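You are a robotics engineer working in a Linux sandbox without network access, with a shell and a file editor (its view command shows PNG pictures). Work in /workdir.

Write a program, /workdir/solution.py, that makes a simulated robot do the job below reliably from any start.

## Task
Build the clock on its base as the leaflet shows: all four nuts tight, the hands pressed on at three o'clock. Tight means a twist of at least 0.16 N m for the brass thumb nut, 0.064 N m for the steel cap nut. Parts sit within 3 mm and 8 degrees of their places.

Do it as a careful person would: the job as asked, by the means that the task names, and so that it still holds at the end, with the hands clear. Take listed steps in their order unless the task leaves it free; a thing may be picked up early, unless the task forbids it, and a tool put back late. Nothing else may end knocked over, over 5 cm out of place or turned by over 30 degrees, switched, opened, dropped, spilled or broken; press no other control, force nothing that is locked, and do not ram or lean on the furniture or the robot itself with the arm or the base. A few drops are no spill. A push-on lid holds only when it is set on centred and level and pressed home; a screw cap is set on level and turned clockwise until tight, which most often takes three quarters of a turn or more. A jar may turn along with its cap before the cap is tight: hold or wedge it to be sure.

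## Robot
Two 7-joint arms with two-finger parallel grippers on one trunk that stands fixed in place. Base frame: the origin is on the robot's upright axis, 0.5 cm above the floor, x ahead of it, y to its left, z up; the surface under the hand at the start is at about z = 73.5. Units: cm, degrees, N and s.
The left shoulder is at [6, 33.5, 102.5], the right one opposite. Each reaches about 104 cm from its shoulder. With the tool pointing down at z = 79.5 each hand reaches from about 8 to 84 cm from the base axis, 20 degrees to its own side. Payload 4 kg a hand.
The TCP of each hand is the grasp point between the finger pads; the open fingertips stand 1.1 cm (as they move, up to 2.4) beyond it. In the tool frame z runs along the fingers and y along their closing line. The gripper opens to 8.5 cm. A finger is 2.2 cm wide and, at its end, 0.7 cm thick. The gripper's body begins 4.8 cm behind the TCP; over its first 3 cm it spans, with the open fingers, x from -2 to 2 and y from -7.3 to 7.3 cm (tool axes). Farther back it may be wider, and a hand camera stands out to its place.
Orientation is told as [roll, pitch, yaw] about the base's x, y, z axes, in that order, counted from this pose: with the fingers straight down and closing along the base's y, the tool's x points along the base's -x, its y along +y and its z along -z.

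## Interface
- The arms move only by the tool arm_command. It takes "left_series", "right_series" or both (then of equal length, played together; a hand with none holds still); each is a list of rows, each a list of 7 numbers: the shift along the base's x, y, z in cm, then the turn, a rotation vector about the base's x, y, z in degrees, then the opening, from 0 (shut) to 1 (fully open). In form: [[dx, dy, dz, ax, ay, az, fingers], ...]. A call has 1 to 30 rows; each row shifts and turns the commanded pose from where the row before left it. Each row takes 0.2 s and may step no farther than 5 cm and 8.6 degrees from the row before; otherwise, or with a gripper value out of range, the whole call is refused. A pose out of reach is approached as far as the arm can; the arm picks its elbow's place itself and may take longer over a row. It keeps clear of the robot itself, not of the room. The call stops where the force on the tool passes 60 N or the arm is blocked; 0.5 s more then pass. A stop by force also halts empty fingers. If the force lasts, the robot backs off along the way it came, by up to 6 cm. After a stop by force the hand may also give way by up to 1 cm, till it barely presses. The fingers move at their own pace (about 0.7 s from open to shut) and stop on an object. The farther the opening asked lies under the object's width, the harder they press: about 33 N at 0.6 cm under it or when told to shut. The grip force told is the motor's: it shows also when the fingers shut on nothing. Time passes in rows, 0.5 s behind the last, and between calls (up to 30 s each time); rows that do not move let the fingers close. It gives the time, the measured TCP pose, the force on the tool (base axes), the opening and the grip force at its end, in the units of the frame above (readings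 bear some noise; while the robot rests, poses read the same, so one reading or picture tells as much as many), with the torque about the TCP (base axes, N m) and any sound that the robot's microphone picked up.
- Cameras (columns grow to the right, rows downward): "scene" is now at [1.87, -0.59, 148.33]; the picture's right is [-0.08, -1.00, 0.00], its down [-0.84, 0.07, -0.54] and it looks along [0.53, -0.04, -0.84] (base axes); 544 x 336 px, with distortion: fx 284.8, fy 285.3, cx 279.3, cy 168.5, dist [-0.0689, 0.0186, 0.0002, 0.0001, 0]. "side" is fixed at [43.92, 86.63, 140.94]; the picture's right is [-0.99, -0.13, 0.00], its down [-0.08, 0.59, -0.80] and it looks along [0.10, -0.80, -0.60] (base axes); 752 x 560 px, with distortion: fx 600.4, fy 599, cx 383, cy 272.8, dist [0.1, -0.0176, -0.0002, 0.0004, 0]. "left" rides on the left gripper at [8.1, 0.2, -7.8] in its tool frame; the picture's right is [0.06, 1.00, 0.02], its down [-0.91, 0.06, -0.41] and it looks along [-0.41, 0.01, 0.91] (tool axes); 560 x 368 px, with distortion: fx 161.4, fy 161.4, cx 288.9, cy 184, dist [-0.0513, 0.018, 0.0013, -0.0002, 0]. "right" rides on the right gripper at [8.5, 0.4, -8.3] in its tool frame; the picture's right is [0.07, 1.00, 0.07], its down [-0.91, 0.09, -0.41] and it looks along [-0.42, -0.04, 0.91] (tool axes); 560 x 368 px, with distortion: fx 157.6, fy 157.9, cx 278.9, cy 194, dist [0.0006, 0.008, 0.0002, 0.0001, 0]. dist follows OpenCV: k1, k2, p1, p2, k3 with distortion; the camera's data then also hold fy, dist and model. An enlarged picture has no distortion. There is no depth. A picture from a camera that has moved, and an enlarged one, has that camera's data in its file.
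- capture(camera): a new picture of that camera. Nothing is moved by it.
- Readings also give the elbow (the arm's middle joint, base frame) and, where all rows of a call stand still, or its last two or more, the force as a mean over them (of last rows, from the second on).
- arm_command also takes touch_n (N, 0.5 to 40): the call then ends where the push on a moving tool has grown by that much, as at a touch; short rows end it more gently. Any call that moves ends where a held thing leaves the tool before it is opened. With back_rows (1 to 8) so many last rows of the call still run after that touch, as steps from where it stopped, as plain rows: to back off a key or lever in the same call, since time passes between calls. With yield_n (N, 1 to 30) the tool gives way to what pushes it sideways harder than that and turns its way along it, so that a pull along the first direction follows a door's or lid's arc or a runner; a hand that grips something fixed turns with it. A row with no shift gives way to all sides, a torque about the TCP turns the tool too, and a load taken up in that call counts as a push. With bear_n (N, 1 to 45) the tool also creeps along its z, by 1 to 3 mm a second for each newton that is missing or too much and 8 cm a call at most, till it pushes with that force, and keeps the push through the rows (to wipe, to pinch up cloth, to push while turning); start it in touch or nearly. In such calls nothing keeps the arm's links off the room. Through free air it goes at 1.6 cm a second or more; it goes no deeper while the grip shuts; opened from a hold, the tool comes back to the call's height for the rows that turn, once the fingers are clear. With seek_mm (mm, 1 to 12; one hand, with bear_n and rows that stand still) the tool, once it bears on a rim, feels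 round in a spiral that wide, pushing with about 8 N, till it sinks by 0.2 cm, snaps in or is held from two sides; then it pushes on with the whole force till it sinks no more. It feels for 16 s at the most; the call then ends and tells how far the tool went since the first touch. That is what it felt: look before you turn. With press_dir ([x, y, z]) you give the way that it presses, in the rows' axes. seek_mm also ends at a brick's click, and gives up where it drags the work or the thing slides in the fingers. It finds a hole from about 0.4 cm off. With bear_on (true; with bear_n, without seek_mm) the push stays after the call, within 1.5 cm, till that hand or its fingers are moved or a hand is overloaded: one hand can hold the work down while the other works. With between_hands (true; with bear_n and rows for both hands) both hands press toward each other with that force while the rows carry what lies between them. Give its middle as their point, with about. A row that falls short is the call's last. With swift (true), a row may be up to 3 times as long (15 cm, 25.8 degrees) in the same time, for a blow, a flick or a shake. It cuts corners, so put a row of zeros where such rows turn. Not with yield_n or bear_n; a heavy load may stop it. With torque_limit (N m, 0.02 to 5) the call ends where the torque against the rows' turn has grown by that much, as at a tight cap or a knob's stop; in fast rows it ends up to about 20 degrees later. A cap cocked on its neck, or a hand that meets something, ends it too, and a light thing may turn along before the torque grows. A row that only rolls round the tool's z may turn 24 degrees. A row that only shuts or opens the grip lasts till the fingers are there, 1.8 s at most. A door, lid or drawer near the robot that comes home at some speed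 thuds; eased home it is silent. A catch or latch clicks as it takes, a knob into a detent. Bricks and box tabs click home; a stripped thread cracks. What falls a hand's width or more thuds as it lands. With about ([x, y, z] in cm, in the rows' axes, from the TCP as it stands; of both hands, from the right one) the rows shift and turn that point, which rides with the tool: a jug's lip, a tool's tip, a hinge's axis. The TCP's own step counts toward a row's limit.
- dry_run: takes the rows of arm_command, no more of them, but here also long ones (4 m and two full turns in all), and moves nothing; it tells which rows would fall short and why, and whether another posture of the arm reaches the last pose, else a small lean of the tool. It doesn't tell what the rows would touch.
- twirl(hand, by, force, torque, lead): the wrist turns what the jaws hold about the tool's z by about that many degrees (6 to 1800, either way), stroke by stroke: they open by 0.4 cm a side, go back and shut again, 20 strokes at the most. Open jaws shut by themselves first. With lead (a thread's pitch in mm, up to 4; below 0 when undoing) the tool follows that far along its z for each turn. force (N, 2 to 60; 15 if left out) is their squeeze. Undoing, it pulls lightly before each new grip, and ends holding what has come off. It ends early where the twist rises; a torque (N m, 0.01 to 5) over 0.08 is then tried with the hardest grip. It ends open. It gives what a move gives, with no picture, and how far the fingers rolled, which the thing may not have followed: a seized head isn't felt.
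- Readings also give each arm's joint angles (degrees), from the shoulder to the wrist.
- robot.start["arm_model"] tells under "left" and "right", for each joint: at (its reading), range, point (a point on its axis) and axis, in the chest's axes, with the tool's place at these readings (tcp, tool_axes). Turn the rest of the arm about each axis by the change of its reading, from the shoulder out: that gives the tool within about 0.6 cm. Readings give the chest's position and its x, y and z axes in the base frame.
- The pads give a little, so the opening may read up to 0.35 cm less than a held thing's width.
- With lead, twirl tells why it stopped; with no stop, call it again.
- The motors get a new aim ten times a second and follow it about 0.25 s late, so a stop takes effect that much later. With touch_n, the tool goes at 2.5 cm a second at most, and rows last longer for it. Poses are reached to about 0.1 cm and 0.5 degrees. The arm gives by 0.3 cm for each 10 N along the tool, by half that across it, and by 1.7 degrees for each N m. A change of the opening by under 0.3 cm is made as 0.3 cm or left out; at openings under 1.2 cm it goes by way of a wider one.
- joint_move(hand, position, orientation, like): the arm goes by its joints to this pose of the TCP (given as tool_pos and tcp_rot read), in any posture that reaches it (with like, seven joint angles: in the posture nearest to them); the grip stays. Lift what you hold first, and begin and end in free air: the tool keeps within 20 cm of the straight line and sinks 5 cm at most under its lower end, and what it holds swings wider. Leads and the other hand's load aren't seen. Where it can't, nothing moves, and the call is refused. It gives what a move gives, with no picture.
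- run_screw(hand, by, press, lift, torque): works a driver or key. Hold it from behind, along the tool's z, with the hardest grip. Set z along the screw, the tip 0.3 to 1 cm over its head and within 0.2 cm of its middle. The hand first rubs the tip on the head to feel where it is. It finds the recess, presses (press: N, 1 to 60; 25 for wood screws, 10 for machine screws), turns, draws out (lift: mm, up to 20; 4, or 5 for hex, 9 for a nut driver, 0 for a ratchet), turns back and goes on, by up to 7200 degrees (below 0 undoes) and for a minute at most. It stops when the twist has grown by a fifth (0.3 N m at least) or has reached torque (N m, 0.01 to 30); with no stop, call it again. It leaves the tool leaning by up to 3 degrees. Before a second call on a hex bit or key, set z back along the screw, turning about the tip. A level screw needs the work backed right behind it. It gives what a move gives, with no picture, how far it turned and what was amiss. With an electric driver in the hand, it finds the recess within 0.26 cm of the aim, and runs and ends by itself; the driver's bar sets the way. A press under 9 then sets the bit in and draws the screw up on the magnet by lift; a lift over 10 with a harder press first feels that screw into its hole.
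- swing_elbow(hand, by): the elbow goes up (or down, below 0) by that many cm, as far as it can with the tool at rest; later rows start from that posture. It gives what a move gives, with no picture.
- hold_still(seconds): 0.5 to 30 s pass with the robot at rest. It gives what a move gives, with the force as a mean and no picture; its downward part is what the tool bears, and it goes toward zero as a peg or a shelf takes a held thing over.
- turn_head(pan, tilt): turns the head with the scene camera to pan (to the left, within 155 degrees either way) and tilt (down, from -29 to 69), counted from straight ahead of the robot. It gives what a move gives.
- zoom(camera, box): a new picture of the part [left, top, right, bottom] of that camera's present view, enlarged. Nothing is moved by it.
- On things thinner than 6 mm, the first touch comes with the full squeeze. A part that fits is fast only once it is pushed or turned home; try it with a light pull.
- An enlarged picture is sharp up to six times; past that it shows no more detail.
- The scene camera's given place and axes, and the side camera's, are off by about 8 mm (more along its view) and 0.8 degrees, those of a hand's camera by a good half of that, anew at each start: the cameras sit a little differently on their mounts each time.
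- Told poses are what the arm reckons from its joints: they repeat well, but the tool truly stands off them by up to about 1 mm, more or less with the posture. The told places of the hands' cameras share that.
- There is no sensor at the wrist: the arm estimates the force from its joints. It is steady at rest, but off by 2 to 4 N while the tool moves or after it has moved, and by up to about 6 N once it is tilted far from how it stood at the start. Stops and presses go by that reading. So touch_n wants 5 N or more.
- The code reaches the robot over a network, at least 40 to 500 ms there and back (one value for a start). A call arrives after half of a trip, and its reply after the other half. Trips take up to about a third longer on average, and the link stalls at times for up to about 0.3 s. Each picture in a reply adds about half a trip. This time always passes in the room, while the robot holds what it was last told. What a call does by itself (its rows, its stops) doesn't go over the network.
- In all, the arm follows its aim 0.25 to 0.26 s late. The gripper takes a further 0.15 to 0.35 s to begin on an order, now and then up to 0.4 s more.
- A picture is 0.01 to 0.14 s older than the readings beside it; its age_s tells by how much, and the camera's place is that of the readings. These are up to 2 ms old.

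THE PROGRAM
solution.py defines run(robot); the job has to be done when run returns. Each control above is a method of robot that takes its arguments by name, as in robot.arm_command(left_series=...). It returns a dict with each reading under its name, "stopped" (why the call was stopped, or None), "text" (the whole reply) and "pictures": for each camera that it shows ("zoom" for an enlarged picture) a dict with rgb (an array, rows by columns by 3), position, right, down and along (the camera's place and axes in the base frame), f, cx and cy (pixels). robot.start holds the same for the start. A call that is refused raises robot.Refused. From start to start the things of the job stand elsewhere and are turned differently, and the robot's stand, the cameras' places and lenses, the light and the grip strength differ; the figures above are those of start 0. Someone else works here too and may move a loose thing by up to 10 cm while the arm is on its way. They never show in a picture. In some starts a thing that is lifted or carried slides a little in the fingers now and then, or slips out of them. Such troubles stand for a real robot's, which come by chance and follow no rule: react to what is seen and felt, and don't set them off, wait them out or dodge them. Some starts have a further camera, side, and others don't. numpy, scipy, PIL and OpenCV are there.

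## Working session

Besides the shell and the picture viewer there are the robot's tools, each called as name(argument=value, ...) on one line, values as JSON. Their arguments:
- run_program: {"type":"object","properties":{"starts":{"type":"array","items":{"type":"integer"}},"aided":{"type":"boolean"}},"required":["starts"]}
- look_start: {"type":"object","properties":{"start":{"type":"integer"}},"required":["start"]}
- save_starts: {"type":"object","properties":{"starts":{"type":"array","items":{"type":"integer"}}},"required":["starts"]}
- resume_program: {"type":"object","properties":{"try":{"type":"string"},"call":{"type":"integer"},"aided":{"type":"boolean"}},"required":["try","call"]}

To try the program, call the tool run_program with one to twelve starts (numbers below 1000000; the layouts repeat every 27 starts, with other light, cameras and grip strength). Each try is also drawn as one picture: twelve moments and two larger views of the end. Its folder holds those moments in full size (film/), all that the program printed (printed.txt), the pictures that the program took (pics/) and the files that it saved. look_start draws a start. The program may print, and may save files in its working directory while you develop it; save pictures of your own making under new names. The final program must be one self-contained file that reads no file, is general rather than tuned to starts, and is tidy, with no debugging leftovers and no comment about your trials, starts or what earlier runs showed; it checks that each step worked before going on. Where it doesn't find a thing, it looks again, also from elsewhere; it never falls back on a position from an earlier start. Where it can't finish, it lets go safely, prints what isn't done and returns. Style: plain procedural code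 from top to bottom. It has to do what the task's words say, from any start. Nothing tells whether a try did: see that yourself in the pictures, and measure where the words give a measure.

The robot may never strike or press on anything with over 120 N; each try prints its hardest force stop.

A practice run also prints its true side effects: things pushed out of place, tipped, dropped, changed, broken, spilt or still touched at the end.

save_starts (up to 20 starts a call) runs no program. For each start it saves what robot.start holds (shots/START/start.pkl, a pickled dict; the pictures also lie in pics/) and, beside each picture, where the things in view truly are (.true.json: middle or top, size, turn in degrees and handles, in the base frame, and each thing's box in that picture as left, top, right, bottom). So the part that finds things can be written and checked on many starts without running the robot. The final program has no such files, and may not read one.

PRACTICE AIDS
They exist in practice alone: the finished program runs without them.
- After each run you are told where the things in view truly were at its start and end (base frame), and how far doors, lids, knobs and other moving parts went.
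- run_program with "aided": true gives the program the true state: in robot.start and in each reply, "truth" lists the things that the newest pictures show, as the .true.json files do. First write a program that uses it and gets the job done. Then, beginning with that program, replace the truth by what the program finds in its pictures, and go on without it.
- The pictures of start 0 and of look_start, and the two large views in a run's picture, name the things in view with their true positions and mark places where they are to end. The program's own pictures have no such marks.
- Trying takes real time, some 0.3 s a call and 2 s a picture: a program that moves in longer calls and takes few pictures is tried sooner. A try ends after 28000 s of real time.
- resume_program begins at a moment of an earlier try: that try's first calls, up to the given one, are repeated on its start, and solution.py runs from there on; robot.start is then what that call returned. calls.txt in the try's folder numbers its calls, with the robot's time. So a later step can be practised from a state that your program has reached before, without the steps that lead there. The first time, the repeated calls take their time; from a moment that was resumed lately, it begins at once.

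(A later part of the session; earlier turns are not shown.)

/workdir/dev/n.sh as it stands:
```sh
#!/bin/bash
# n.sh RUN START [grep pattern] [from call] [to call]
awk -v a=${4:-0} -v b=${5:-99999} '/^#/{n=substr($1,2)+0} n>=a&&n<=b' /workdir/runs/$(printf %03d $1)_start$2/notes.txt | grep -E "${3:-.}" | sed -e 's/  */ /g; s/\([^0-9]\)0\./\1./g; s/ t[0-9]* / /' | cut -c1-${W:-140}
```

run_program(starts=[216,217,218,219,220,221,222,223,224,225,226,227], aided=true)

```text
start 216: the program ran to its end; ended at 1360 s after 698 calls; force stops 0; side effects: none; picture: runs/031_start216/film.png
truly, at the start (base frame, cm): clock base middle [52.3, -4.9, 81.0], turned 92.0 degrees; spring barrel middle [47.5, 21.1, 75.7], turned -146.0 degrees; centre wheel middle [62.6, 44.2, 76.7], turned 162.0 degrees; copper third wheel middle [74.1, 34.2, 76.1], turned 156.0 degrees; steel escape wheel middle [40.1, 20.3, 75.9], turned 160.0 degrees; black anchor middle [35.0, 13.1, 75.5], turned 121.0 degrees; brass bridge middle [37.7, -13.6, 76.2], turned 102.0 degrees; clock bell middle [44.5, 42.0, 75.8], turned -99.0 degrees; small hour wheel middle [28.2, -22.8, 75.5], turned -80.0 degrees; dial ring middle [61.9, -35.7, 75.5], turned -105.0 degrees; brass thumb nut middle [44.5, -23.4, 75.3], turned -113.0 degrees; brass thumb nut middle [51.8, -28.8, 75.3], turned -22.0 degrees; brass thumb nut middle [43.0, -38.5, 75.3], turned -46.0 degrees; short hour hand middle [66.0, -51.1, 75.2], turned -35.0 degrees; long minute hand middle [33.9, -40.2, 75.2], turned 64.0 degrees; steel cap nut middle [42.8, 29.6, 75.4], turned 51.0 degrees
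truly, at the end (base frame, cm): clock base middle [52.3, -4.9, 81.0], turned 92.0 degrees; spring barrel middle [52.4, -9.3, 78.1], turned 175.0 degrees; centre wheel middle [52.3, -4.9, 79.1], turned 0.0 degrees; copper third wheel middle [52.1, -1.3, 80.4], turned 165.0 degrees; steel escape wheel middle [48.1, -3.5, 78.3], turned 6.0 degrees; black anchor middle [35.0, 13.1, 75.5], turned 121.0 degrees; brass bridge middle [37.7, -13.6, 76.2], turned 102.0 degrees; clock bell middle [44.5, 42.0, 75.8], turned -99.0 degrees; small hour wheel middle [28.2, -22.8, 75.5], turned -80.0 degrees; dial ring middle [61.9, -35.7, 75.5], turned -105.0 degrees; brass thumb nut middle [44.5, -23.4, 75.3], turned -113.0 degrees; brass thumb nut middle [51.8, -28.8, 75.3], turned -22.0 degrees; brass thumb nut middle [43.0, -38.5, 75.3], turned -46.0 degrees; short hour hand middle [66.0, -51.1, 75.2], turned -35.0 degrees; long minute hand middle [33.9, -40.2, 75.2], turned 64.0 degrees; steel cap nut middle [42.8, 29.6, 75.4], turned 51.0 degrees
The clock is not finished: the escape wheel is not to be found; still to be fitted: escape wheel, anchor, bell, bridge, thumb nut, thumb nut, thumb nut, hour wheel, dial, hour hand, minute hand, cap nut.

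start 217: the program ran to its end; ended at 2690 s after 965 calls; force stops 0; side effects: none; picture: runs/031_start217/film.png
truly, at the start (base frame, cm): clock base middle [67.3, 13.9, 80.4], turned -73.0 degrees; spring barrel middle [46.7, 35.1, 75.1], turned -20.0 degrees; centre wheel middle [62.4, 53.8, 77.1], turned -122.0 degrees; copper third wheel middle [45.1, 13.5, 75.4], turned 112.0 degrees; steel escape wheel middle [54.5, 51.0, 75.3], turned 1.0 degrees; black anchor middle [84.6, 20.7, 74.8], turned 101.0 degrees; brass bridge middle [52.0, 9.2, 75.5], turned -73.0 degrees; clock bell middle [57.8, -21.6, 75.1], turned 19.0 degrees; small hour wheel middle [46.3, 2.0, 74.9], turned 26.0 degrees; dial ring middle [75.9, -18.3, 74.8], turned -68.0 degrees; brass thumb nut middle [75.6, 50.6, 74.6], turned -56.0 degrees; brass thumb nut middle [51.0, -20.5, 74.6], turned -109.0 degrees; brass thumb nut middle [62.2, -28.9, 74.6], turned -129.0 degrees; short hour hand middle [55.9, -28.3, 74.5], turned 113.0 degrees; long minute hand middle [89.6, -27.6, 74.5], turned -114.0 degrees; steel cap nut middle [45.6, 42.8, 74.8], turned -105.0 degrees
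truly, at the end (base frame, cm): clock base middle [67.3, 13.9, 80.4], turned -73.0 degrees; spring barrel middle [66.0, 18.2, 77.4], turned -43.0 degrees; centre wheel middle [67.4, 13.9, 78.5], turned 115.0 degrees; copper third wheel middle [68.4, 10.4, 79.8], turned 134.0 degrees; steel escape wheel middle [69.3, 7.3, 80.3], turned -24.0 degrees; black anchor middle [65.7, 3.0, 77.4], turned -4.0 degrees; brass bridge middle [52.0, 9.2, 75.5], turned -73.0 degrees; clock bell middle [57.8, -21.6, 75.1], turned 19.0 degrees; small hour wheel middle [46.3, 2.0, 74.9], turned 26.0 degrees; dial ring middle [75.9, -18.3, 74.8], turned -68.0 degrees; brass thumb nut middle [75.6, 50.6, 74.6], turned -56.0 degrees; brass thumb nut middle [51.0, -20.5, 74.6], turned -109.0 degrees; brass thumb nut middle [62.2, -28.9, 74.6], turned -129.0 degrees; short hour hand middle [55.9, -28.3, 74.5], turned 113.0 degrees; long minute hand middle [89.6, -27.6, 74.5], turned -114.0 degrees; steel cap nut middle [45.6, 42.8, 74.8], turned -105.0 degrees
The clock is not finished: the anchor is not to be found; still to be fitted: anchor, bell, bridge, thumb nut, thumb nut, thumb nut, hour wheel, dial, hour hand, minute hand, cap nut.

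start 218: the program ran to its end; ended at 1707 s after 871 calls; force stops 0; side effects: none; picture: runs/031_start218/film.png
truly, at the start (base frame, cm): clock base middle [73.5, -14.8, 80.7], turned -86.0 degrees; spring barrel middle [59.7, 24.1, 75.4], turned 56.0 degrees; centre wheel middle [78.8, 10.2, 77.4], turned 23.0 degrees; copper third wheel middle [90.0, 22.4, 75.7], turned -35.0 degrees; steel escape wheel middle [77.8, 21.6, 76.6], turned 6.0 degrees; black anchor middle [60.5, -27.3, 75.1], turned -47.0 degrees; brass bridge middle [54.4, -11.5, 75.8], turned 71.0 degrees; clock bell middle [57.7, 8.8, 75.4], turned 88.0 degrees; small hour wheel middle [69.5, 10.3, 75.2], turned -32.0 degrees; dial ring middle [76.4, -40.3, 75.1], turned -95.0 degrees; brass thumb nut middle [60.8, -41.6, 74.9], turned -59.0 degrees; brass thumb nut middle [67.3, 39.2, 74.9], turned 104.0 degrees; brass thumb nut middle [52.4, -30.8, 74.9], turned 47.0 degrees; short hour hand middle [58.0, -52.9, 74.8], turned 17.0 degrees; long minute hand middle [77.0, -51.6, 74.8], turned -85.0 degrees; steel cap nut middle [53.6, -34.5, 75.1], turned 127.0 degrees
truly, at the end (base frame, cm): clock base middle [73.5, -14.8, 80.7], turned -86.0 degrees; spring barrel middle [52.6, -42.1, 75.4], turned -56.0 degrees; centre wheel middle [78.8, 10.2, 77.4], turned 23.0 degrees; copper third wheel middle [90.0, 22.4, 75.7], turned -35.0 degrees; steel escape wheel middle [77.8, 21.6, 76.6], turned 6.0 degrees; black anchor middle [60.5, -27.3, 75.1], turned -47.0 degrees; brass bridge middle [54.4, -11.5, 75.8], turned 71.0 degrees; clock bell middle [57.7, 8.8, 75.4], turned 88.0 degrees; small hour wheel middle [69.5, 10.3, 75.2], turned -32.0 degrees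; dial ring middle [76.4, -40.3, 75.1], turned -95.0 degrees; brass thumb nut middle [60.8, -41.6, 74.9], turned -59.0 degrees; brass thumb nut middle [67.3, 39.2, 74.9], turned 104.0 degrees; brass thumb nut middle [52.4, -30.8, 74.9], turned 47.0 degrees; short hour hand middle [58.0, -52.9, 74.8], turned 17.0 degrees; long minute hand middle [77.0, -51.6, 74.8], turned -85.0 degrees; steel cap nut middle [53.6, -34.5, 75.1], turned 127.0 degrees
The clock is not finished: the barrel could not be set on its pin; still to be fitted: barrel, centre wheel, third wheel, escape wheel, anchor, bell, bridge, thumb nut, thumb nut, thumb nut, hour wheel, dial, hour hand, minute hand, cap nut.

start 219: the program ran to its end; ended at 1499 s after 609 calls; force stops 0; side effects: none; picture: runs/031_start219/film.png
truly, at the start (base frame, cm): clock base middle [73.8, -4.5, 80.3], turned -103.0 degrees; spring barrel middle [59.2, 15.2, 75.0], turned 145.0 degrees; centre wheel middle [73.4, 42.3, 76.0], turned 51.0 degrees; copper third wheel middle [73.6, 26.2, 76.3], turned 46.0 degrees; steel escape wheel middle [83.1, 33.9, 75.2], turned 44.0 degrees; black anchor middle [48.7, -34.0, 74.8], turned -52.0 degrees; brass bridge middle [55.4, -3.8, 75.5], turned 94.0 degrees; clock bell middle [55.1, 27.5, 75.1], turned 154.0 degrees; small hour wheel middle [46.0, -28.7, 74.8], turned 153.0 degrees; dial ring middle [67.4, -34.5, 74.8], turned -91.0 degrees; brass thumb nut middle [54.6, 41.5, 74.6], turned 23.0 degrees; brass thumb nut middle [54.3, -28.7, 74.6], turned -72.0 degrees; brass thumb nut middle [50.0, -15.5, 74.6], turned -67.0 degrees; short hour hand middle [51.6, -42.0, 74.5], turned -31.0 degrees; long minute hand middle [65.2, -55.4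, 74.5], turned -95.0 degrees; steel cap nut middle [48.1, 1.3, 74.7], turned -166.0 degrees
truly, at the end (base frame, cm): clock base middle [73.8, -4.5, 80.3], turned -103.0 degrees; spring barrel middle [74.8, -0.2, 77.4], turned 59.0 degrees; centre wheel middle [73.8, -4.6, 78.4], turned 24.0 degrees; copper third wheel middle [72.9, -8.1, 79.7], turned 93.0 degrees; steel escape wheel middle [72.2, -11.2, 80.2], turned 59.0 degrees; black anchor middle [71.7, -13.8, 80.7], turned -103.0 degrees; brass bridge middle [55.4, -3.8, 75.5], turned 94.0 degrees; clock bell middle [75.5, 7.1, 81.7], turned -136.0 degrees; small hour wheel middle [46.0, -28.7, 74.8], turned 153.0 degrees; dial ring middle [67.4, -34.5, 74.8], turned -91.0 degrees; brass thumb nut middle [54.6, 41.5, 74.6], turned 23.0 degrees; brass thumb nut middle [54.3, -28.7, 74.6], turned -72.0 degrees; brass thumb nut middle [50.0, -15.5, 74.6], turned -67.0 degrees; short hour hand middle [51.6, -42.0, 74.5], turned -31.0 degrees; long minute hand middle [65.2, -55.4, 74.5], turned -95.0 degrees; steel cap nut middle [48.1, 1.3, 74.7], turned -166.0 degrees
The clock is not finished: the bell is not to be found; still to be fitted: bell, bridge, thumb nut, thumb nut, thumb nut, hour wheel, dial, hour hand, minute hand, cap nut.

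start 220: the program ran to its end; ended at 2652 s after 1167 calls; force stops 0; side effects: none; picture: runs/031_start220/film.png
truly, at the start (base frame, cm): clock base middle [65.3, 19.1, 81.1], turned -78.0 degrees; spring barrel middle [54.4, 41.9, 75.8], turned -163.0 degrees; centre wheel middle [75.1, 54.2, 76.8], turned 98.0 degrees; copper third wheel middle [45.4, 45.3, 76.1], turned -114.0 degrees; steel escape wheel middle [76.8, 38.9, 76.0], turned 171.0 degrees; black anchor middle [57.6, -0.2, 75.5], turned 77.0 degrees; brass bridge middle [52.0, 19.7, 76.2], turned -83.0 degrees; clock bell middle [51.1, -7.6, 75.8], turned -153.0 degrees; small hour wheel middle [44.1, 22.4, 75.6], turned 128.0 degrees; dial ring middle [77.2, -6.0, 75.5], turned 17.0 degrees; brass thumb nut middle [47.6, 8.1, 75.3], turned -19.0 degrees; brass thumb nut middle [39.8, 53.4, 75.3], turned -71.0 degrees; brass thumb nut middle [56.9, -6.6, 75.3], turned 138.0 degrees; short hour hand middle [57.1, -13.8, 75.2], turned -4.0 degrees; long minute hand middle [62.9, -22.6, 75.2], turned -25.0 degrees; steel cap nut middle [55.1, 58.9, 75.5], turned -47.0 degrees
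truly, at the end (base frame, cm): clock base middle [59.6, 11.8, 82.1], turned -42.0 degrees; spring barrel middle [56.1, 14.7, 79.4], turned -167.0 degrees; centre wheel middle [59.5, 11.7, 80.2], turned 82.0 degrees; copper third wheel middle [62.3, 9.3, 81.4], turned 83.0 degrees; steel escape wheel middle [64.7, 7.2, 81.7], turned 157.0 degrees; black anchor middle [66.6, 5.5, 82.0], turned -32.0 degrees; brass bridge middle [51.6, 19.2, 76.2], turned -81.0 degrees; clock bell middle [67.6, 31.7, 75.8], turned 114.0 degrees; small hour wheel middle [44.1, 22.4, 75.6], turned 128.0 degrees; dial ring middle [77.2, -6.0, 75.5], turned 17.0 degrees; brass thumb nut middle [47.6, 8.1, 75.3], turned -19.0 degrees; brass thumb nut middle [39.8, 53.4, 75.3], turned -71.0 degrees; brass thumb nut middle [56.9, -6.6, 75.3], turned 138.0 degrees; short hour hand middle [57.1, -13.8, 75.2], turned -4.0 degrees; long minute hand middle [62.9, -22.6, 75.2], turned -25.0 degrees; steel cap nut middle [55.1, 58.9, 75.5], turned -47.0 degrees
The clock is not finished: the bell could not be set on its pin; still to be fitted: bell, bridge, thumb nut, thumb nut, thumb nut, hour wheel, dial, hour hand, minute hand, cap nut.

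start 221: the program ran to its end; ended at 2670 s after 1166 calls; force stops 0; side effects: none; picture: runs/031_start221/film.png
truly, at the start (base frame, cm): clock base middle [78.2, -9.7, 80.4], turned -112.0 degrees; spring barrel middle [61.7, 20.0, 75.1], turned -16.0 degrees; centre wheel middle [87.8, 18.7, 76.1], turned 13.0 degrees; copper third wheel middle [66.3, 31.5, 75.4], turned 170.0 degrees; steel escape wheel middle [58.1, 28.5, 75.3], turned -75.0 degrees; black anchor middle [54.0, -37.7, 74.8], turned 95.0 degrees; brass bridge middle [53.7, -8.9, 75.5], turned 81.0 degrees; clock bell middle [71.3, 19.1, 75.1], turned 69.0 degrees; small hour wheel middle [75.1, 36.6, 74.9], turned 176.0 degrees; dial ring middle [73.4, -36.2, 74.8], turned -85.0 degrees; brass thumb nut middle [55.2, -26.7, 74.6], turned -35.0 degrees; brass thumb nut middle [49.8, -28.1, 74.6], turned 106.0 degrees; brass thumb nut middle [60.5, -46.6, 74.6], turned -30.0 degrees; short hour hand middle [61.6, -38.2, 74.5], turned 84.0 degrees; long minute hand middle [46.1, -49.0, 74.5], turned 67.0 degrees; steel cap nut middle [55.1, 7.9, 74.8], turned -86.0 degrees
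truly, at the end (base frame, cm): clock base middle [78.1, -9.6, 80.4], turned -111.0 degrees; spring barrel middle [79.7, -5.4, 77.4], turned 11.0 degrees; centre wheel middle [78.1, -9.6, 78.5], turned 180.0 degrees; copper third wheel middle [76.7, -13.0, 79.8], turned 116.0 degrees; steel escape wheel middle [75.6, -16.0, 80.3], turned -60.0 degrees; black anchor middle [74.6, -18.3, 80.7], turned -108.0 degrees; brass bridge middle [78.1, -9.6, 81.9], turned 68.0 degrees; clock bell middle [86.6, -1.7, 79.6], turned 136.0 degrees; small hour wheel middle [75.1, 36.6, 74.9], turned 176.0 degrees; dial ring middle [73.4, -36.2, 74.8], turned -85.0 degrees; brass thumb nut middle [73.8, -20.6, 82.7], turned 5.0 degrees; brass thumb nut middle [80.9, -4.7, 82.7], turned -180.0 degrees; brass thumb nut middle [82.4, 1.4, 82.7], turned 59.0 degrees; short hour hand middle [61.6, -38.2, 74.5], turned 84.0 degrees; long minute hand middle [46.1, -49.0, 74.5], turned 67.0 degrees; steel cap nut middle [55.1, 7.9, 74.8], turned -86.0 degrees
The clock is not finished: the thumb nut cannot be gripped where it lies; still to be fitted: thumb nut, hour wheel, dial, hour hand, minute hand, cap nut.

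start 222: the program ran to its end; ended at 4306 s after 1895 calls; force stops 0; side effects: none; picture: runs/031_start222/film.png
truly, at the start (base frame, cm): clock base middle [65.7, 13.3, 81.0], turned -68.0 degrees; spring barrel middle [50.4, 35.9, 75.7], turned -55.0 degrees; centre wheel middle [61.9, 41.8, 77.7], turned -180.0 degrees; copper third wheel middle [61.0, 34.7, 77.0], turned -150.0 degrees; steel escape wheel middle [68.6, 53.8, 75.9], turned -92.0 degrees; black anchor middle [56.3, 61.8, 75.4], turned -40.0 degrees; brass bridge middle [46.9, 9.6, 76.1], turned 96.0 degrees; clock bell middle [43.0, 51.3, 75.7], turned -114.0 degrees; small hour wheel middle [55.4, -18.1, 75.5], turned 61.0 degrees; dial ring middle [79.9, -13.1, 75.4], turned -86.0 degrees; brass thumb nut middle [63.0, -8.7, 75.2], turned 24.0 degrees; brass thumb nut middle [63.0, -17.6, 75.2], turned -65.0 degrees; brass thumb nut middle [37.5, 41.5, 75.2], turned 66.0 degrees; short hour hand middle [61.6, -31.9, 75.1], turned 31.0 degrees; long minute hand middle [78.9, -27.6, 75.1], turned -154.0 degrees; steel cap nut middle [49.2, -15.2, 75.4], turned -98.0 degrees
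truly, at the end (base frame, cm): clock base middle [65.5, 13.6, 81.0], turned -68.0 degrees; spring barrel middle [63.8, 17.7, 78.0], turned -73.0 degrees; centre wheel middle [65.5, 13.6, 79.1], turned 124.0 degrees; copper third wheel middle [66.9, 10.2, 80.4], turned 166.0 degrees; steel escape wheel middle [68.1, 7.2, 80.9], turned -124.0 degrees; black anchor middle [69.1, 4.8, 81.3], turned -62.0 degrees; brass bridge middle [65.6, 13.5, 82.5], turned 113.0 degrees; clock bell middle [66.1, 25.1, 80.2], turned -151.0 degrees; small hour wheel middle [55.4, -18.1, 75.5], turned 61.0 degrees; dial ring middle [79.9, -13.1, 75.4], turned -86.0 degrees; brass thumb nut middle [64.4, 6.3, 77.5], turned 45.0 degrees; brass thumb nut middle [70.0, 2.7, 83.3], turned -41.0 degrees; brass thumb nut middle [61.0, 24.5, 83.3], turned 90.0 degrees; short hour hand middle [61.6, -31.9, 75.1], turned 31.0 degrees; long minute hand middle [78.9, -27.6, 75.1], turned -154.0 degrees; steel cap nut middle [49.2, -15.2, 75.4], turned -98.0 degrees
The clock is not finished: the thumb nut could not be set on its pin; still to be fitted: thumb nut, hour wheel, dial, hour hand, minute hand, cap nut.

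start 223: the program ran to its end; ended at 2701 s after 1382 calls; force stops 0; side effects: none; picture: runs/031_start223/film.png
truly, at the start (base frame, cm): clock base middle [73.3, 15.1, 80.7], turned -64.0 degrees; spring barrel middle [41.9, 55.0, 75.4], turned 177.0 degrees; centre wheel middle [64.8, 55.7, 77.4], turned 175.0 degrees; copper third wheel middle [75.5, 50.6, 75.7], turned -149.0 degrees; steel escape wheel middle [56.0, 53.2, 75.6], turned 14.0 degrees; black anchor middle [65.4, -22.0, 75.2], turned 116.0 degrees; brass bridge middle [57.4, 9.7, 75.9], turned 108.0 degrees; clock bell middle [51.0, 28.5, 75.5], turned 169.0 degrees; small hour wheel middle [67.5, -14.8, 75.2], turned 30.0 degrees; dial ring middle [83.8, -12.6, 75.2], turned -39.0 degrees; brass thumb nut middle [54.7, 35.7, 75.0], turned -83.0 degrees; brass thumb nut middle [47.1, 44.3, 75.0], turned -57.0 degrees; brass thumb nut middle [66.2, -2.3, 75.0], turned -167.0 degrees; short hour hand middle [64.4, -29.2, 74.9], turned -64.0 degrees; long minute hand middle [90.2, -31.4, 74.9], turned 11.0 degrees; steel cap nut middle [67.3, -7.3, 75.1], turned 125.0 degrees
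truly, at the end (base frame, cm): clock base middle [70.6, 16.4, 80.7], turned -57.0 degrees; spring barrel middle [68.2, 20.1, 77.8], turned 142.0 degrees; centre wheel middle [70.6, 16.4, 78.8], turned 149.0 degrees; copper third wheel middle [72.6, 13.4, 80.1], turned 144.0 degrees; steel escape wheel middle [74.4, 10.6, 80.6], turned -23.0 degrees; black anchor middle [75.7, 8.5, 81.0], turned -51.0 degrees; brass bridge middle [70.6, 16.4, 82.3], turned -57.0 degrees; clock bell middle [68.9, 27.9, 80.0], turned 177.0 degrees; small hour wheel middle [67.5, -14.8, 75.2], turned 30.0 degrees; dial ring middle [83.8, -12.6, 75.2], turned -39.0 degrees; brass thumb nut middle [77.1, 6.5, 83.1], turned -70.0 degrees; brass thumb nut middle [64.1, 26.2, 83.1], turned -17.0 degrees; brass thumb nut middle [70.8, 9.3, 77.3], turned -106.0 degrees; short hour hand middle [64.4, -29.2, 74.9], turned -64.0 degrees; long minute hand middle [90.2, -31.4, 74.9], turned 11.0 degrees; steel cap nut middle [67.3, -7.3, 75.1], turned 125.0 degrees
The clock is not finished: the thumb nut cannot be gripped where it lies; still to be fitted: thumb nut, hour wheel, dial, hour hand, minute hand, cap nut.

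start 224: the program ran to its end; ended at 2512 s after 1177 calls; force stops 0; side effects: none; picture: runs/031_start224/film.png
truly, at the start (base frame, cm): clock base middle [66.2, -2.3, 79.4], turned -68.0 degrees; spring barrel middle [47.3, -35.4, 74.1], turned 17.0 degrees; centre wheel middle [51.3, 36.5, 75.1], turned -140.0 degrees; copper third wheel middle [77.3, 40.0, 74.4], turned 69.0 degrees; steel escape wheel middle [67.6, 43.1, 74.3], turned 31.0 degrees; black anchor middle [56.8, -30.6, 73.8], turned 42.0 degrees; brass bridge middle [46.5, -0.9, 74.5], turned 98.0 degrees; clock bell middle [55.3, 20.2, 74.1], turned 167.0 degrees; small hour wheel middle [45.3, 26.1, 73.9], turned -178.0 degrees; dial ring middle [85.4, -25.9, 73.8], turned 11.0 degrees; brass thumb nut middle [52.0, -21.6, 73.6], turned -70.0 degrees; brass thumb nut middle [62.4, -22.9, 73.6], turned -78.0 degrees; brass thumb nut middle [60.6, 36.8, 73.6], turned 84.0 degrees; short hour hand middle [53.6, -47.1, 73.5], turned 98.0 degrees; long minute hand middle [70.0, -48.5, 73.5], turned 47.0 degrees; steel cap nut middle [78.3, 11.7, 73.8], turned 101.0 degrees
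truly, at the end (base frame, cm): clock base middle [66.2, -2.3, 79.4], turned -68.0 degrees; spring barrel middle [64.5, 1.8, 76.4], turned 78.0 degrees; centre wheel middle [66.2, -2.4, 77.4], turned -120.0 degrees; copper third wheel middle [67.5, -5.7, 78.7], turned -6.0 degrees; steel escape wheel middle [68.8, -8.8, 79.2], turned -17.0 degrees; black anchor middle [69.7, -11.1, 79.7], turned -64.0 degrees; brass bridge middle [66.2, -2.4, 80.9], turned 112.0 degrees; clock bell middle [66.9, 9.2, 78.6], turned 158.0 degrees; small hour wheel middle [66.3, -2.3, 82.0], turned -162.0 degrees; dial ring middle [66.2, -2.3, 81.6], turned -68.0 degrees; brass thumb nut middle [67.0, 9.3, 80.2], turned -7.0 degrees; brass thumb nut middle [70.6, -13.3, 81.7], turned -80.0 degrees; brass thumb nut middle [61.8, 8.6, 81.7], turned 40.0 degrees; short hour hand middle [67.0, -7.4, 82.7], turned -68.0 degrees; long minute hand middle [70.0, -48.5, 73.5], turned 47.0 degrees; steel cap nut middle [78.3, 11.7, 73.8], turned 101.0 degrees
The clock is not finished: the hour hand is not to be found; still to be fitted: hour hand, minute hand, cap nut.

start 225: the program ran to its end; ended at 1999 s after 983 calls; force stops 0; side effects: none; picture: runs/031_start225/film.png
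truly, at the start (base frame, cm): clock base middle [67.3, 21.3, 80.9], turned -69.0 degrees; spring barrel middle [52.3, 51.8, 75.6], turned 55.0 degrees; centre wheel middle [61.4, 58.0, 77.6], turned -172.0 degrees; copper third wheel middle [76.4, 40.6, 75.9], turned 81.0 degrees; steel escape wheel middle [76.4, 59.2, 75.8], turned 107.0 degrees; black anchor middle [59.5, 1.5, 75.3], turned 75.0 degrees; brass bridge middle [53.0, 16.4, 76.0], turned 97.0 degrees; clock bell middle [48.9, 71.1, 75.6], turned 149.0 degrees; small hour wheel middle [56.6, -8.3, 75.4], turned -157.0 degrees; dial ring middle [72.0, -8.5, 75.3], turned -52.0 degrees; brass thumb nut middle [45.1, 26.3, 75.1], turned -102.0 degrees; brass thumb nut middle [46.8, 31.9, 75.1], turned -18.0 degrees; brass thumb nut middle [53.5, -21.1, 75.1], turned 138.0 degrees; short hour hand middle [54.2, -30.2, 75.0], turned -161.0 degrees; long minute hand middle [74.5, -19.9, 75.0], turned -63.0 degrees; steel cap nut middle [59.1, 5.1, 75.3], turned 115.0 degrees
truly, at the end (base frame, cm): clock base middle [67.3, 21.3, 80.9], turned -69.0 degrees; spring barrel middle [65.6, 25.5, 77.9], turned 16.0 degrees; centre wheel middle [67.3, 21.4, 79.0], turned 118.0 degrees; copper third wheel middle [68.6, 17.9, 80.3], turned 142.0 degrees; steel escape wheel middle [69.8, 14.9, 80.8], turned 49.0 degrees; black anchor middle [70.7, 12.6, 81.2], turned -65.0 degrees; brass bridge middle [67.2, 21.4, 82.4], turned 111.0 degrees; clock bell middle [68.0, 32.9, 80.1], turned 99.0 degrees; small hour wheel middle [67.3, 21.3, 83.5], turned -153.0 degrees; dial ring middle [67.3, 21.3, 83.1], turned -69.0 degrees; brass thumb nut middle [63.0, 32.3, 83.2], turned -108.0 degrees; brass thumb nut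 middle [71.6, 10.3, 83.2], turned -59.0 degrees; brass thumb nut middle [68.1, 32.9, 81.7], turned 176.0 degrees; short hour hand middle [64.5, 21.0, 77.8], turned 101.0 degrees; long minute hand middle [74.5, -19.9, 75.0], turned -63.0 degrees; steel cap nut middle [59.1, 5.1, 75.3], turned 115.0 degrees
The clock is not finished: the hour hand is not to be found; still to be fitted: hour hand, minute hand, cap nut.

start 226: the program ran to its end; ended at 2282 s after 1061 calls; force stops 0; side effects: none; picture: runs/031_start226/film.png
truly, at the start (base frame, cm): clock base middle [70.6, -6.0, 80.9], turned -83.0 degrees; spring barrel middle [69.3, 46.3, 75.6], turned -135.0 degrees; centre wheel middle [87.9, 24.9, 76.6], turned -53.0 degrees; copper third wheel middle [76.0, 17.7, 76.9], turned 113.0 degrees; steel escape wheel middle [66.5, 38.9, 75.8], turned 144.0 degrees; black anchor middle [53.6, -40.3, 75.4], turned -33.0 degrees; brass bridge middle [48.8, -5.5, 76.1], turned -84.0 degrees; clock bell middle [62.0, 21.5, 75.7], turned 50.0 degrees; small hour wheel middle [54.8, 34.2, 75.4], turned 130.0 degrees; dial ring middle [67.9, -35.1, 75.4], turned -69.0 degrees; brass thumb nut middle [46.7, -20.5, 75.2], turned -171.0 degrees; brass thumb nut middle [54.5, -29.7, 75.2], turned -84.0 degrees; brass thumb nut middle [44.3, -34.6, 75.2], turned -82.0 degrees; short hour hand middle [44.2, -51.6, 75.1], turned -170.0 degrees; long minute hand middle [65.6, -48.3, 75.1], turned 68.0 degrees; steel cap nut middle [52.4, 10.3, 75.3], turned -159.0 degrees
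truly, at the end (base frame, cm): clock base middle [70.5, -6.0, 80.9], turned -83.0 degrees; spring barrel middle [70.0, -1.5, 78.0], turned -178.0 degrees; centre wheel middle [70.6, -5.9, 79.0], turned -95.0 degrees; copper third wheel middle [70.9, -9.6, 80.3], turned 174.0 degrees; steel escape wheel middle [71.3, -12.8, 80.8], turned 63.0 degrees; black anchor middle [71.6, -15.3, 81.3], turned -80.0 degrees; brass bridge middle [70.5, -6.0, 82.5], turned -84.0 degrees; clock bell middle [74.3, 5.0, 80.2], turned 37.0 degrees; small hour wheel middle [70.6, -6.0, 83.5], turned 46.0 degrees; dial ring middle [70.5, -6.0, 83.2], turned -83.0 degrees; brass thumb nut middle [69.2, 5.8, 83.3], turned -141.0 degrees; brass thumb nut middle [71.9, -17.7, 83.3], turned -79.0 degrees; brass thumb nut middle [74.3, 5.0, 81.8], turned -55.0 degrees; short hour hand middle [65.8, -6.6, 84.4], turned -82.0 degrees; long minute hand middle [65.6, -48.3, 75.1], turned 68.0 degrees; steel cap nut middle [52.4, 10.3, 75.3], turned -159.0 degrees
The clock is not finished: the hour hand is not to be found; still to be fitted: hour hand, minute hand, cap nut.

start 227: the program ran to its end; ended at 2772 s after 1608 calls; force stops 0; side effects: none; picture: runs/031_start227/film.png
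truly, at the start (base frame, cm): clock base middle [65.7, -9.9, 80.1], turned -103.0 degrees; spring barrel middle [75.0, 37.8, 74.8], turned 164.0 degrees; centre wheel middle [56.5, 31.7, 75.8], turned 134.0 degrees; copper third wheel middle [65.9, 16.9, 76.1], turned 133.0 degrees; steel escape wheel middle [49.4, 18.2, 75.0], turned -82.0 degrees; black anchor middle [92.0, 20.0, 74.6], turned 117.0 degrees; brass bridge middle [51.5, -6.8, 75.3], turned 65.0 degrees; clock bell middle [54.9, 16.1, 74.9], turned -74.0 degrees; small hour wheel middle [44.0, -8.1, 74.6], turned -128.0 degrees; dial ring middle [62.9, -33.8, 74.6], turned 7.0 degrees; brass thumb nut middle [51.1, -32.8, 74.4], turned 149.0 degrees; brass thumb nut middle [46.8, -29.9, 74.4], turned 49.0 degrees; brass thumb nut middle [41.5, -40.0, 74.4], turned 75.0 degrees; short hour hand middle [60.4, -48.8, 74.3], turned -101.0 degrees; long minute hand middle [51.8, -45.5, 74.3], turned -90.0 degrees; steel cap nut middle [51.8, -27.2, 74.5], turned -178.0 degrees
truly, at the end (base frame, cm): clock base middle [65.7, -9.9, 80.1], turned -103.0 degrees; spring barrel middle [66.7, -5.6, 77.2], turned 112.0 degrees; centre wheel middle [65.7, -9.9, 78.2], turned 111.0 degrees; copper third wheel middle [65.0, -13.5, 79.5], turned 139.0 degrees; steel escape wheel middle [64.2, -16.6, 80.0], turned -92.0 degrees; black anchor middle [63.6, -19.1, 80.4], turned -99.0 degrees; brass bridge middle [65.8, -9.9, 81.7], turned 77.0 degrees; clock bell middle [73.0, -0.8, 79.4], turned -117.0 degrees; small hour wheel middle [65.8, -9.9, 82.7], turned -64.0 degrees; dial ring middle [65.7, -9.9, 82.4], turned -103.0 degrees; brass thumb nut middle [68.4, 1.6, 82.5], turned 94.0 degrees; brass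 thumb nut middle [63.1, -21.4, 82.5], turned 28.0 degrees; brass thumb nut middle [72.9, -0.8, 81.0], turned -155.0 degrees; short hour hand middle [65.3, -12.0, 84.0], turned -103.0 degrees; long minute hand middle [68.9, -10.6, 84.9], turned -103.0 degrees; steel cap nut middle [62.0, -11.8, 76.8], turned -133.0 degrees
The clock is not finished: the cap nut could not be set on its pin; still to be fitted: cap nut.
```

```bash
cd /workdir && dev/n.sh 31 218 . 0 260 | grep -v -E "survey" | head -50; python3 dev/lg.py 31_218 140-165 6 0.45
```

```text
#9 table .58 [91.04 -9.18 75.05]
#25 calibrate left 7 [-.02 .03 -.03 -.15 .09 .04] [ 73.47 -14.75 73.7 ] [.01 .02]
#32 calibrate left 9 [ .19 .25 -.01 -.19 .14 -.02] [ 73.58 -15.03 73.78] [.01 .2 ]
#41 calibrate left 7 [-.03 .37 -.58 -.23 .16 -.2 ] [ 73.41 -14.82 74.33] [.01 .4 ]
#49 calibrate left 8 [-.04 .36 -.63 -.2 .17 -.08] [ 73.43 -14.82 74.38] [.01 .38]
#57 calibrate left 6 [-.05 .36 -.58 -.19 .21 -.12] [ 73.43 -14.82 74.33] [.02 .38]
#69 calibrate right 6 [ .01 -. .01 .37 .36 .12] [ 73.81 -14.67 74.59] [.01 .02]
#78 calibrate right 8 [ .35 -.11 .1 .43 .32 .21] [ 73.5 -14.83 74.47] [.01 .06]
#86 calibrate right 7 [ .36 -.11 .11 .4 .28 .24] [ 73.5 -14.82 74.46] [.01 .07]
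#94 calibrate right 8 [ .34 -.05 .22 .43 .27 .66] [ 73.47 -14.78 74.34] [.01 .19]
#102 calibrate right 7 [ .35 -.02 .15 .55 .28 .52] [ 73.48 -14.79 74.41] [.02 .1 ]
#108 table .55 [93.96 -9.21 74.41]
#129 state 0
#129 == barrel barrel direct right 2.37 [50. 22. .] [94.01 22. ] 5.45 6.85
#132 spot barrel .57 off [ .09 -.03 .01] tilt 0
#136 inspect barrel .55 off [ .07 -.04 .1 ] tilt 0 lean .0
#139 take barrel [ .06 -.11 -.02] 5.36 False
#141 in hand barrel .51 [ .02 -.01 . ] lean .22 off [-.06 .07 .21] tilt 0 5.36
#151 locate 6 [.01 .01 .02] [-. .01 -. ] off [-.02 .02 .01] tilt 0
#152 in hand barrel .52 [-. .02 . ] lean .14 off [-.04 .09 .17] tilt 1 5.36
#157 in hand barrel .55 [ .01 -.02 -. ] lean .1 off [.01 .1 .1 ] tilt 0 5.36
#158 settle 1 .03 -.0
#160 gate 0 2.3 [-2.9, .6, 1.5]
#165 in hand barrel .56 [-. .01 -. ] lean .1 off [-.01 .1 .1 ] tilt 0 5.36
#165 settle 0 .02 -.0
#168 >> ['the right tool went since the first touch: [-.07, -.01, -.28]']
#168 gate 1 2.0 [-2.8, -2.7, 7.3]
#172 in hand barrel .54 [-.07 -. .25] lean .47 off [.04 .04 .18] tilt 0 5.24
#175 settle 3 .01 .0
#178 >> ['the right tool went since the first touch: [.08, .25, .0]']
#178 gate 2 2.24 [-4.4, 1.5, 6.3]
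#182 in hand barrel .54 [-. . -.] lean .58 off [.02 .02 .05] tilt 0 5.2
#186 settle 4 .03 .0
#189 >> ['the right tool went since the first touch: [.07, .36, .0]']
#189 gate 3 2.25 [-4.7, 2.2, 7.0]
#196 set down [-70.83 22. . ] [ .03 -. -.11] lean .39 5.2
#204 examine barrel .58 lean .0 gap .0 [ 52.74 -42.24 74.41] off [ .04 -.04 .01] tilt 0
#204 == barrel barrel direct right 1.21 [-9.97 -. . ] [44.05 -. ] 5.45 6.85
#206 spot barrel .56 off [ .03 -.04 .01] tilt 0
#210 inspect barrel .64 off [ .01 -.05 .02] tilt 0 lean .0
#213 take barrel [-.06 -.1 .02] 5.24 False
#215 in hand barrel .71 [ .05 . -. ] lean .14 off [-.03 -. .06] tilt 0 5.24
#224 locate 5 [.01 .01 .02] [ .01 -.01 -. ] off [-.01 .01 . ] tilt 0
#225 in hand barrel .73 [ .03 .01 -. ] lean .36 off [.09 .11 .12] tilt 0 5.24
#230 in hand barrel .72 [-.04 -.01 . ] lean .28 off [-.01 .06 .02] tilt 0 5.24
#230 settle 0 .02 .0
#232 gate 0 2.22 [-2.6, -.4, 1.1]
#236 in hand barrel .69 [-.04 -.01 . ] lean .28 off [-.03 .03 . ] tilt 0 5.24
#239 settle 3 .03 .0
#242 >> ['the right tool went since the first touch: [.17, -.19, -.11]']
```

View /tmp/a.png

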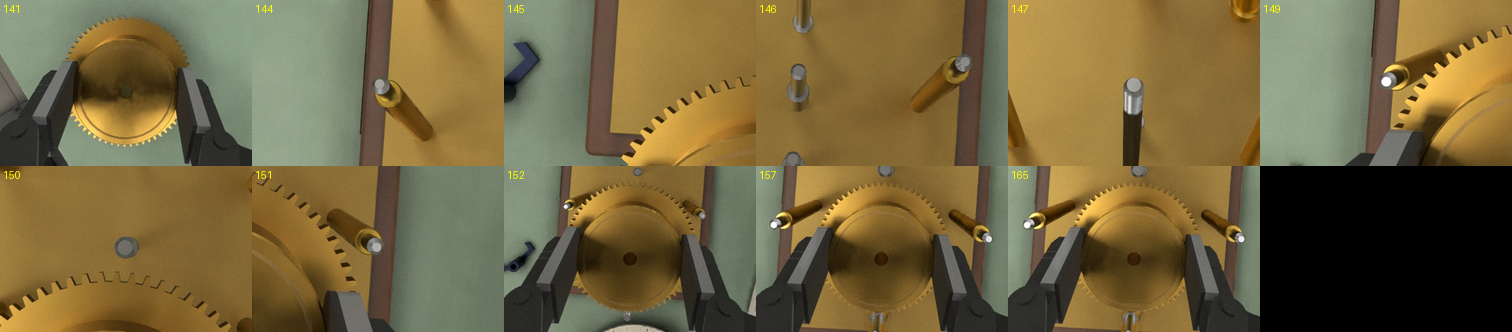

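```bash
cd /workdir && wc -l src/*.py && cat dev/mk.sh && cat src/30_base.py
```

```text
    25 src/00_head.py
    78 src/05_geometry.py
   195 src/07_kit.py
   124 src/10_motion.py
   143 src/15_room.py
   329 src/20_vision.py
   144 src/30_base.py
   244 src/40_survey.py
   162 src/45_planning.py
   313 src/50_handling.py
    91 src/60_nuts.py
    42 src/70_anchor.py
   107 src/90_run.py
  1997 total
#!/bin/bash
# mk.sh            -> dev solution;  mk.sh RUN STEP [extra.py] -> resume version (prints the call number)
cd /workdir
if [ -z "$1" ]; then cat src/*.py dev/wrap.py > solution.py; else
python3 - "$1" "$2" "$3" <<'P'
import sys; sys.path.insert(0,'/workdir/dev')
from lg import *
import zlib,base64
K=[k for k in pickle.load(open(folder(sys.argv[1])+'/kept.pkl','rb')) if k[1]=='state' and len(pickle.loads(k[2])['fitted'])==int(sys.argv[2].split(':')[0])]
n,_,blob=K[int((sys.argv[2]+':0').split(':')[1])]
s=''.join(open(f).read() for f in sorted(glob.glob('src/*.py')))+(open(sys.argv[3]).read() if sys.argv[3] else '')
s+=f'''
def run(robot):
    import pickle,zlib,base64
    job=SimpleNamespace(**pickle.loads(zlib.decompress(base64.b64decode({base64.b64encode(zlib.compress(blob))!r}))),robot=robot)
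    job.hands=getattr(job,'hands',list(SIDE)); assemble(job); retire(job)
'''+open('dev/wrap.py').read()
open('solution.py','w').write(s); print('resume',os.path.basename(folder(sys.argv[1])),'call',n)
P
fi
python3 -c "import solution"
# ---------------------------------------------------------------- the base and the cameras' mounts

def pin_tip(base, name):
    return placed(base, PINS[name][:3])


def sight_pins(job, hand, base, names, reach):
    """The tips of these pins that the hand's camera shows clearly, as (view, name, pixel)."""
    tips = np.array([pin_tip(base, name) for name in names]).reshape(-1, 3)
    sightings = []
    for view, group in close_ups(job, hand, tips, 0.8 + reach):
        for k in group:
            if sample(view.clear, project(view, tips[k] + circle(0.5, 0, 8)[:, :3])).min() > 0.5:
                _, pose = search(view, SHAPES['pin'], (tips[k], LEVEL), reach, 50)
                score, pose = refine([view], SHAPES['pin'], pose, [0.1, 0.1] + [1e-4] * 4, (2, 1.5, 1))
                if score > 0.4:
                    sightings.append((camera_of(view), names[k], project(view, pose[0])))
    return sightings


def adjust(sightings, mount, base, mount_doubt, base_doubt):
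    """The camera mount and base pose that explain the sightings best, and each sighting's miss in cm."""
    def state(x):
        return mount + x[:6], (base[0] + x[6:9], about_z(x[9]) @ base[1])

    def misses(x):
        new_mount, new_base = state(x)
        views = {id(view): mounted(view, new_mount) for view, _, _ in sightings}
        return np.array([(project(views[id(view)], pin_tip(new_base, name)) - pixel)
                         / pixels_per_cm(view, pin_tip(base, name)) for view, name, pixel in sightings])

    doubt = np.concatenate([mount_doubt, base_doubt])
    x = np.zeros(10)
    for tolerance in (1.0, 0.2, 0.07, 0.05):
        weight = 1 / np.hypot(1, norm(misses(x), axis=1, keepdims=True) / tolerance)
        x = least_squares(lambda y: np.append(misses(y) * weight / 0.04, y / doubt), x, x_scale=doubt).x
    return *state(x), norm(misses(x), axis=1)


MOUNT_DOUBT = np.array([0.5, 0.5, 0.5, 0.012, 0.012, 0.012])


def apparent_base(view, base, reach, turns):
    """The base's pose as this view shows it, whatever the error of the camera's place."""
    _, pose = best_of(search(view, SHAPES['base'], (base[0] + UP * rise, about_z(turn) @ base[1]), reach, 5)
                      for turn in turns for rise in (-1.4, -0.7, 0, 0.7, 1.4))
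    return refine([view], SHAPES['base'], pose, [1, 1, 1, 0.02, 0.02, 0.03], (3, 2, 1.5, 1.2, 1))


def mount_from(view, apparent, true):
    """The mount with which a thing that appears at one pose is seen at its true one."""
    shift, turn = chain(chain(inverse(view.told), chain(true, inverse(apparent))), (view.origin, view.axes))
    return np.append(shift, Rotation.from_matrix(turn).as_rotvec())


def balance(job, camera, view, base):
    """Takes out the camera's colour cast by the brass of the base's plate."""
    red, green, _ = np.median(sample(view.rgb, project(view, placed(base, SHAPES['base'].patches[0][1]))), 0) + 1
    job.reds[camera] = float(np.clip(job.reds[camera] * 1.26 * green / red, 0.8, 1.25))


def find_base(job):
    """The base's pose by the scene camera, though maybe the wrong way round."""
    for pan in (0, 30, -30, 60, -60):
        cells = grid([60, 0, job.base[0][2]], 32, 48, 8).reshape(-1, 3) @ about_z(bearing(job.base[0]) + pan).T
        score, pose = best_of(scan(look_round(job, pan), SHAPES['base'], cells, 5))
        if pose:
            view = look_at(job, 'scene', bulk('base', pose), 6)
            score, pose = best_of(apparent_base(view, turned(pose, half), 4, (-3, 0, 3)) for half in (0, 180))
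        if score > 0.5:
            balance(job, 'scene', view, pose)
            return upright(pose)
    raise GiveUp('the base is not to be seen')


def lookout(job, hand, point, turn, tilt, offset=(0, 0)):
    """(cost, tool pose) for looking down at a point of the table from about this far beyond it and to its left."""
    ahead, best = azimuth(hand, point), (np.inf, park_pose(job, hand))
    options = product(range(-36, 16, 2), range(0, 50, 5), (0, 60, -60, 120, -120))
    for cost, out, lean, swing in sorted((0.3 * abs(out) + 0.1 * abs(tilt - lean) + abs(swing) / 15, out, lean, swing)
                                         for out, lean, swing in options):
        if cost >= best[0]:
            break
        axes = tool_axes(ahead - turn * SIDE[hand] + swing, lean)
        eye = point + about_z(ahead) @ [offset[0] + out, offset[1], 0]
        pose = np.append((eye - axes @ job.brackets[hand][0])[:2], job.base[0][2] + 21 - lean / 25), axes
        cost += strain(hand, *pose)
        if cost < best[0]:
            view = lens(job, hand, pose)
            askance = max(0.0, norm(project(view, point) - view.middle) / view.focal[0] - 0.6)
            cost += 9 * (askance + crowding(room(job.leaflet, pose, WIDEST))) + 20 * screened(job, view, point)
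            best = cheapest([best, (cost, pose)])
    return best


def overview(job, hand, turn, tilt):
    """Brings the hand's camera over the base; gives the sightings of its pins once its way round is known."""
    cost, station = lookout(job, hand, job.base[0], turn, tilt)
    if cost == np.inf:
        return []
    travel(job, hand, station)
    view = look_at(job, hand, bulk('base', job.base), 5)
    bases = [apparent_base(view, turned(job.base, half), 4, (-3, -1.5, 0, 1.5, 3))[1] for half in job.ways_round]
    sightings = [sight_pins(job, hand, base, list(PINS), 0.3) for base in bases]
    counts = [len(found) for found in sightings]
    if max(counts) >= 5:
        balance(job, hand, view, bases[np.argmax(counts)])
    if np.ptp(counts) >= 3:
        job.base, job.ways_round = turned(job.base, job.ways_round[np.argmax(counts)]), (0,)
    return max(sightings, key=len) if len(job.ways_round) == 1 else []


def calibrate(job, hand):
    """Finds how the hand's camera truly sits, and the base with it, from five views of the pins; false if it can't."""
    sightings = []
    for turn, tilt in 2 * ((-100, 5), (-45, 25), (0, 45), (45, 25), (100, 5)):
        found = overview(job, hand, turn, tilt)
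        if len(found) >= 5:
            sightings.append(found)
            job.mounts[hand], job.base, misses = adjust(sum(sightings, []), np.zeros(6), job.base, MOUNT_DOUBT,
                                                        [3, 3, 3, 5])
            note('calibrate', hand, len(found), job.mounts[hand] * [1, 1, 1, 57, 57, 57], job.base[0], np.percentile(misses, [50, 90]))
            if len(sightings) >= 5 and np.median(misses) < 0.07:
                return True
    return False


def follow_base(job):
    """Finds the base again by the scene camera, in case it has been moved."""
    view = look_at(job, 'scene', bulk('base', job.base), 12)
    score, pose = best_of(apparent_base(view, (place, job.base[1]), 5, range(-30, 31, 3))
                          for place in grid(job.base[0], 8, 8, 8).reshape(-1, 3))
    note('follow', score, pose[0] - job.base[0])
    if score > 0.4 and norm(bulk('base', upright(pose)) - bulk('base', job.base), axis=1).max() > 0.7:
        job.base = at_height(view, project(view, pose[0]), job.base[0][2]), upright(pose)[1]


def align_scene_camera(job):
    view = look_at(job, 'scene', bulk('base', job.base), 6)
    score, apparent = apparent_base(view, job.base, 4, (-2, 0, 2))
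    if score > 0.5:
        job.mounts['scene'] = mount_from(view, apparent, job.base)
```

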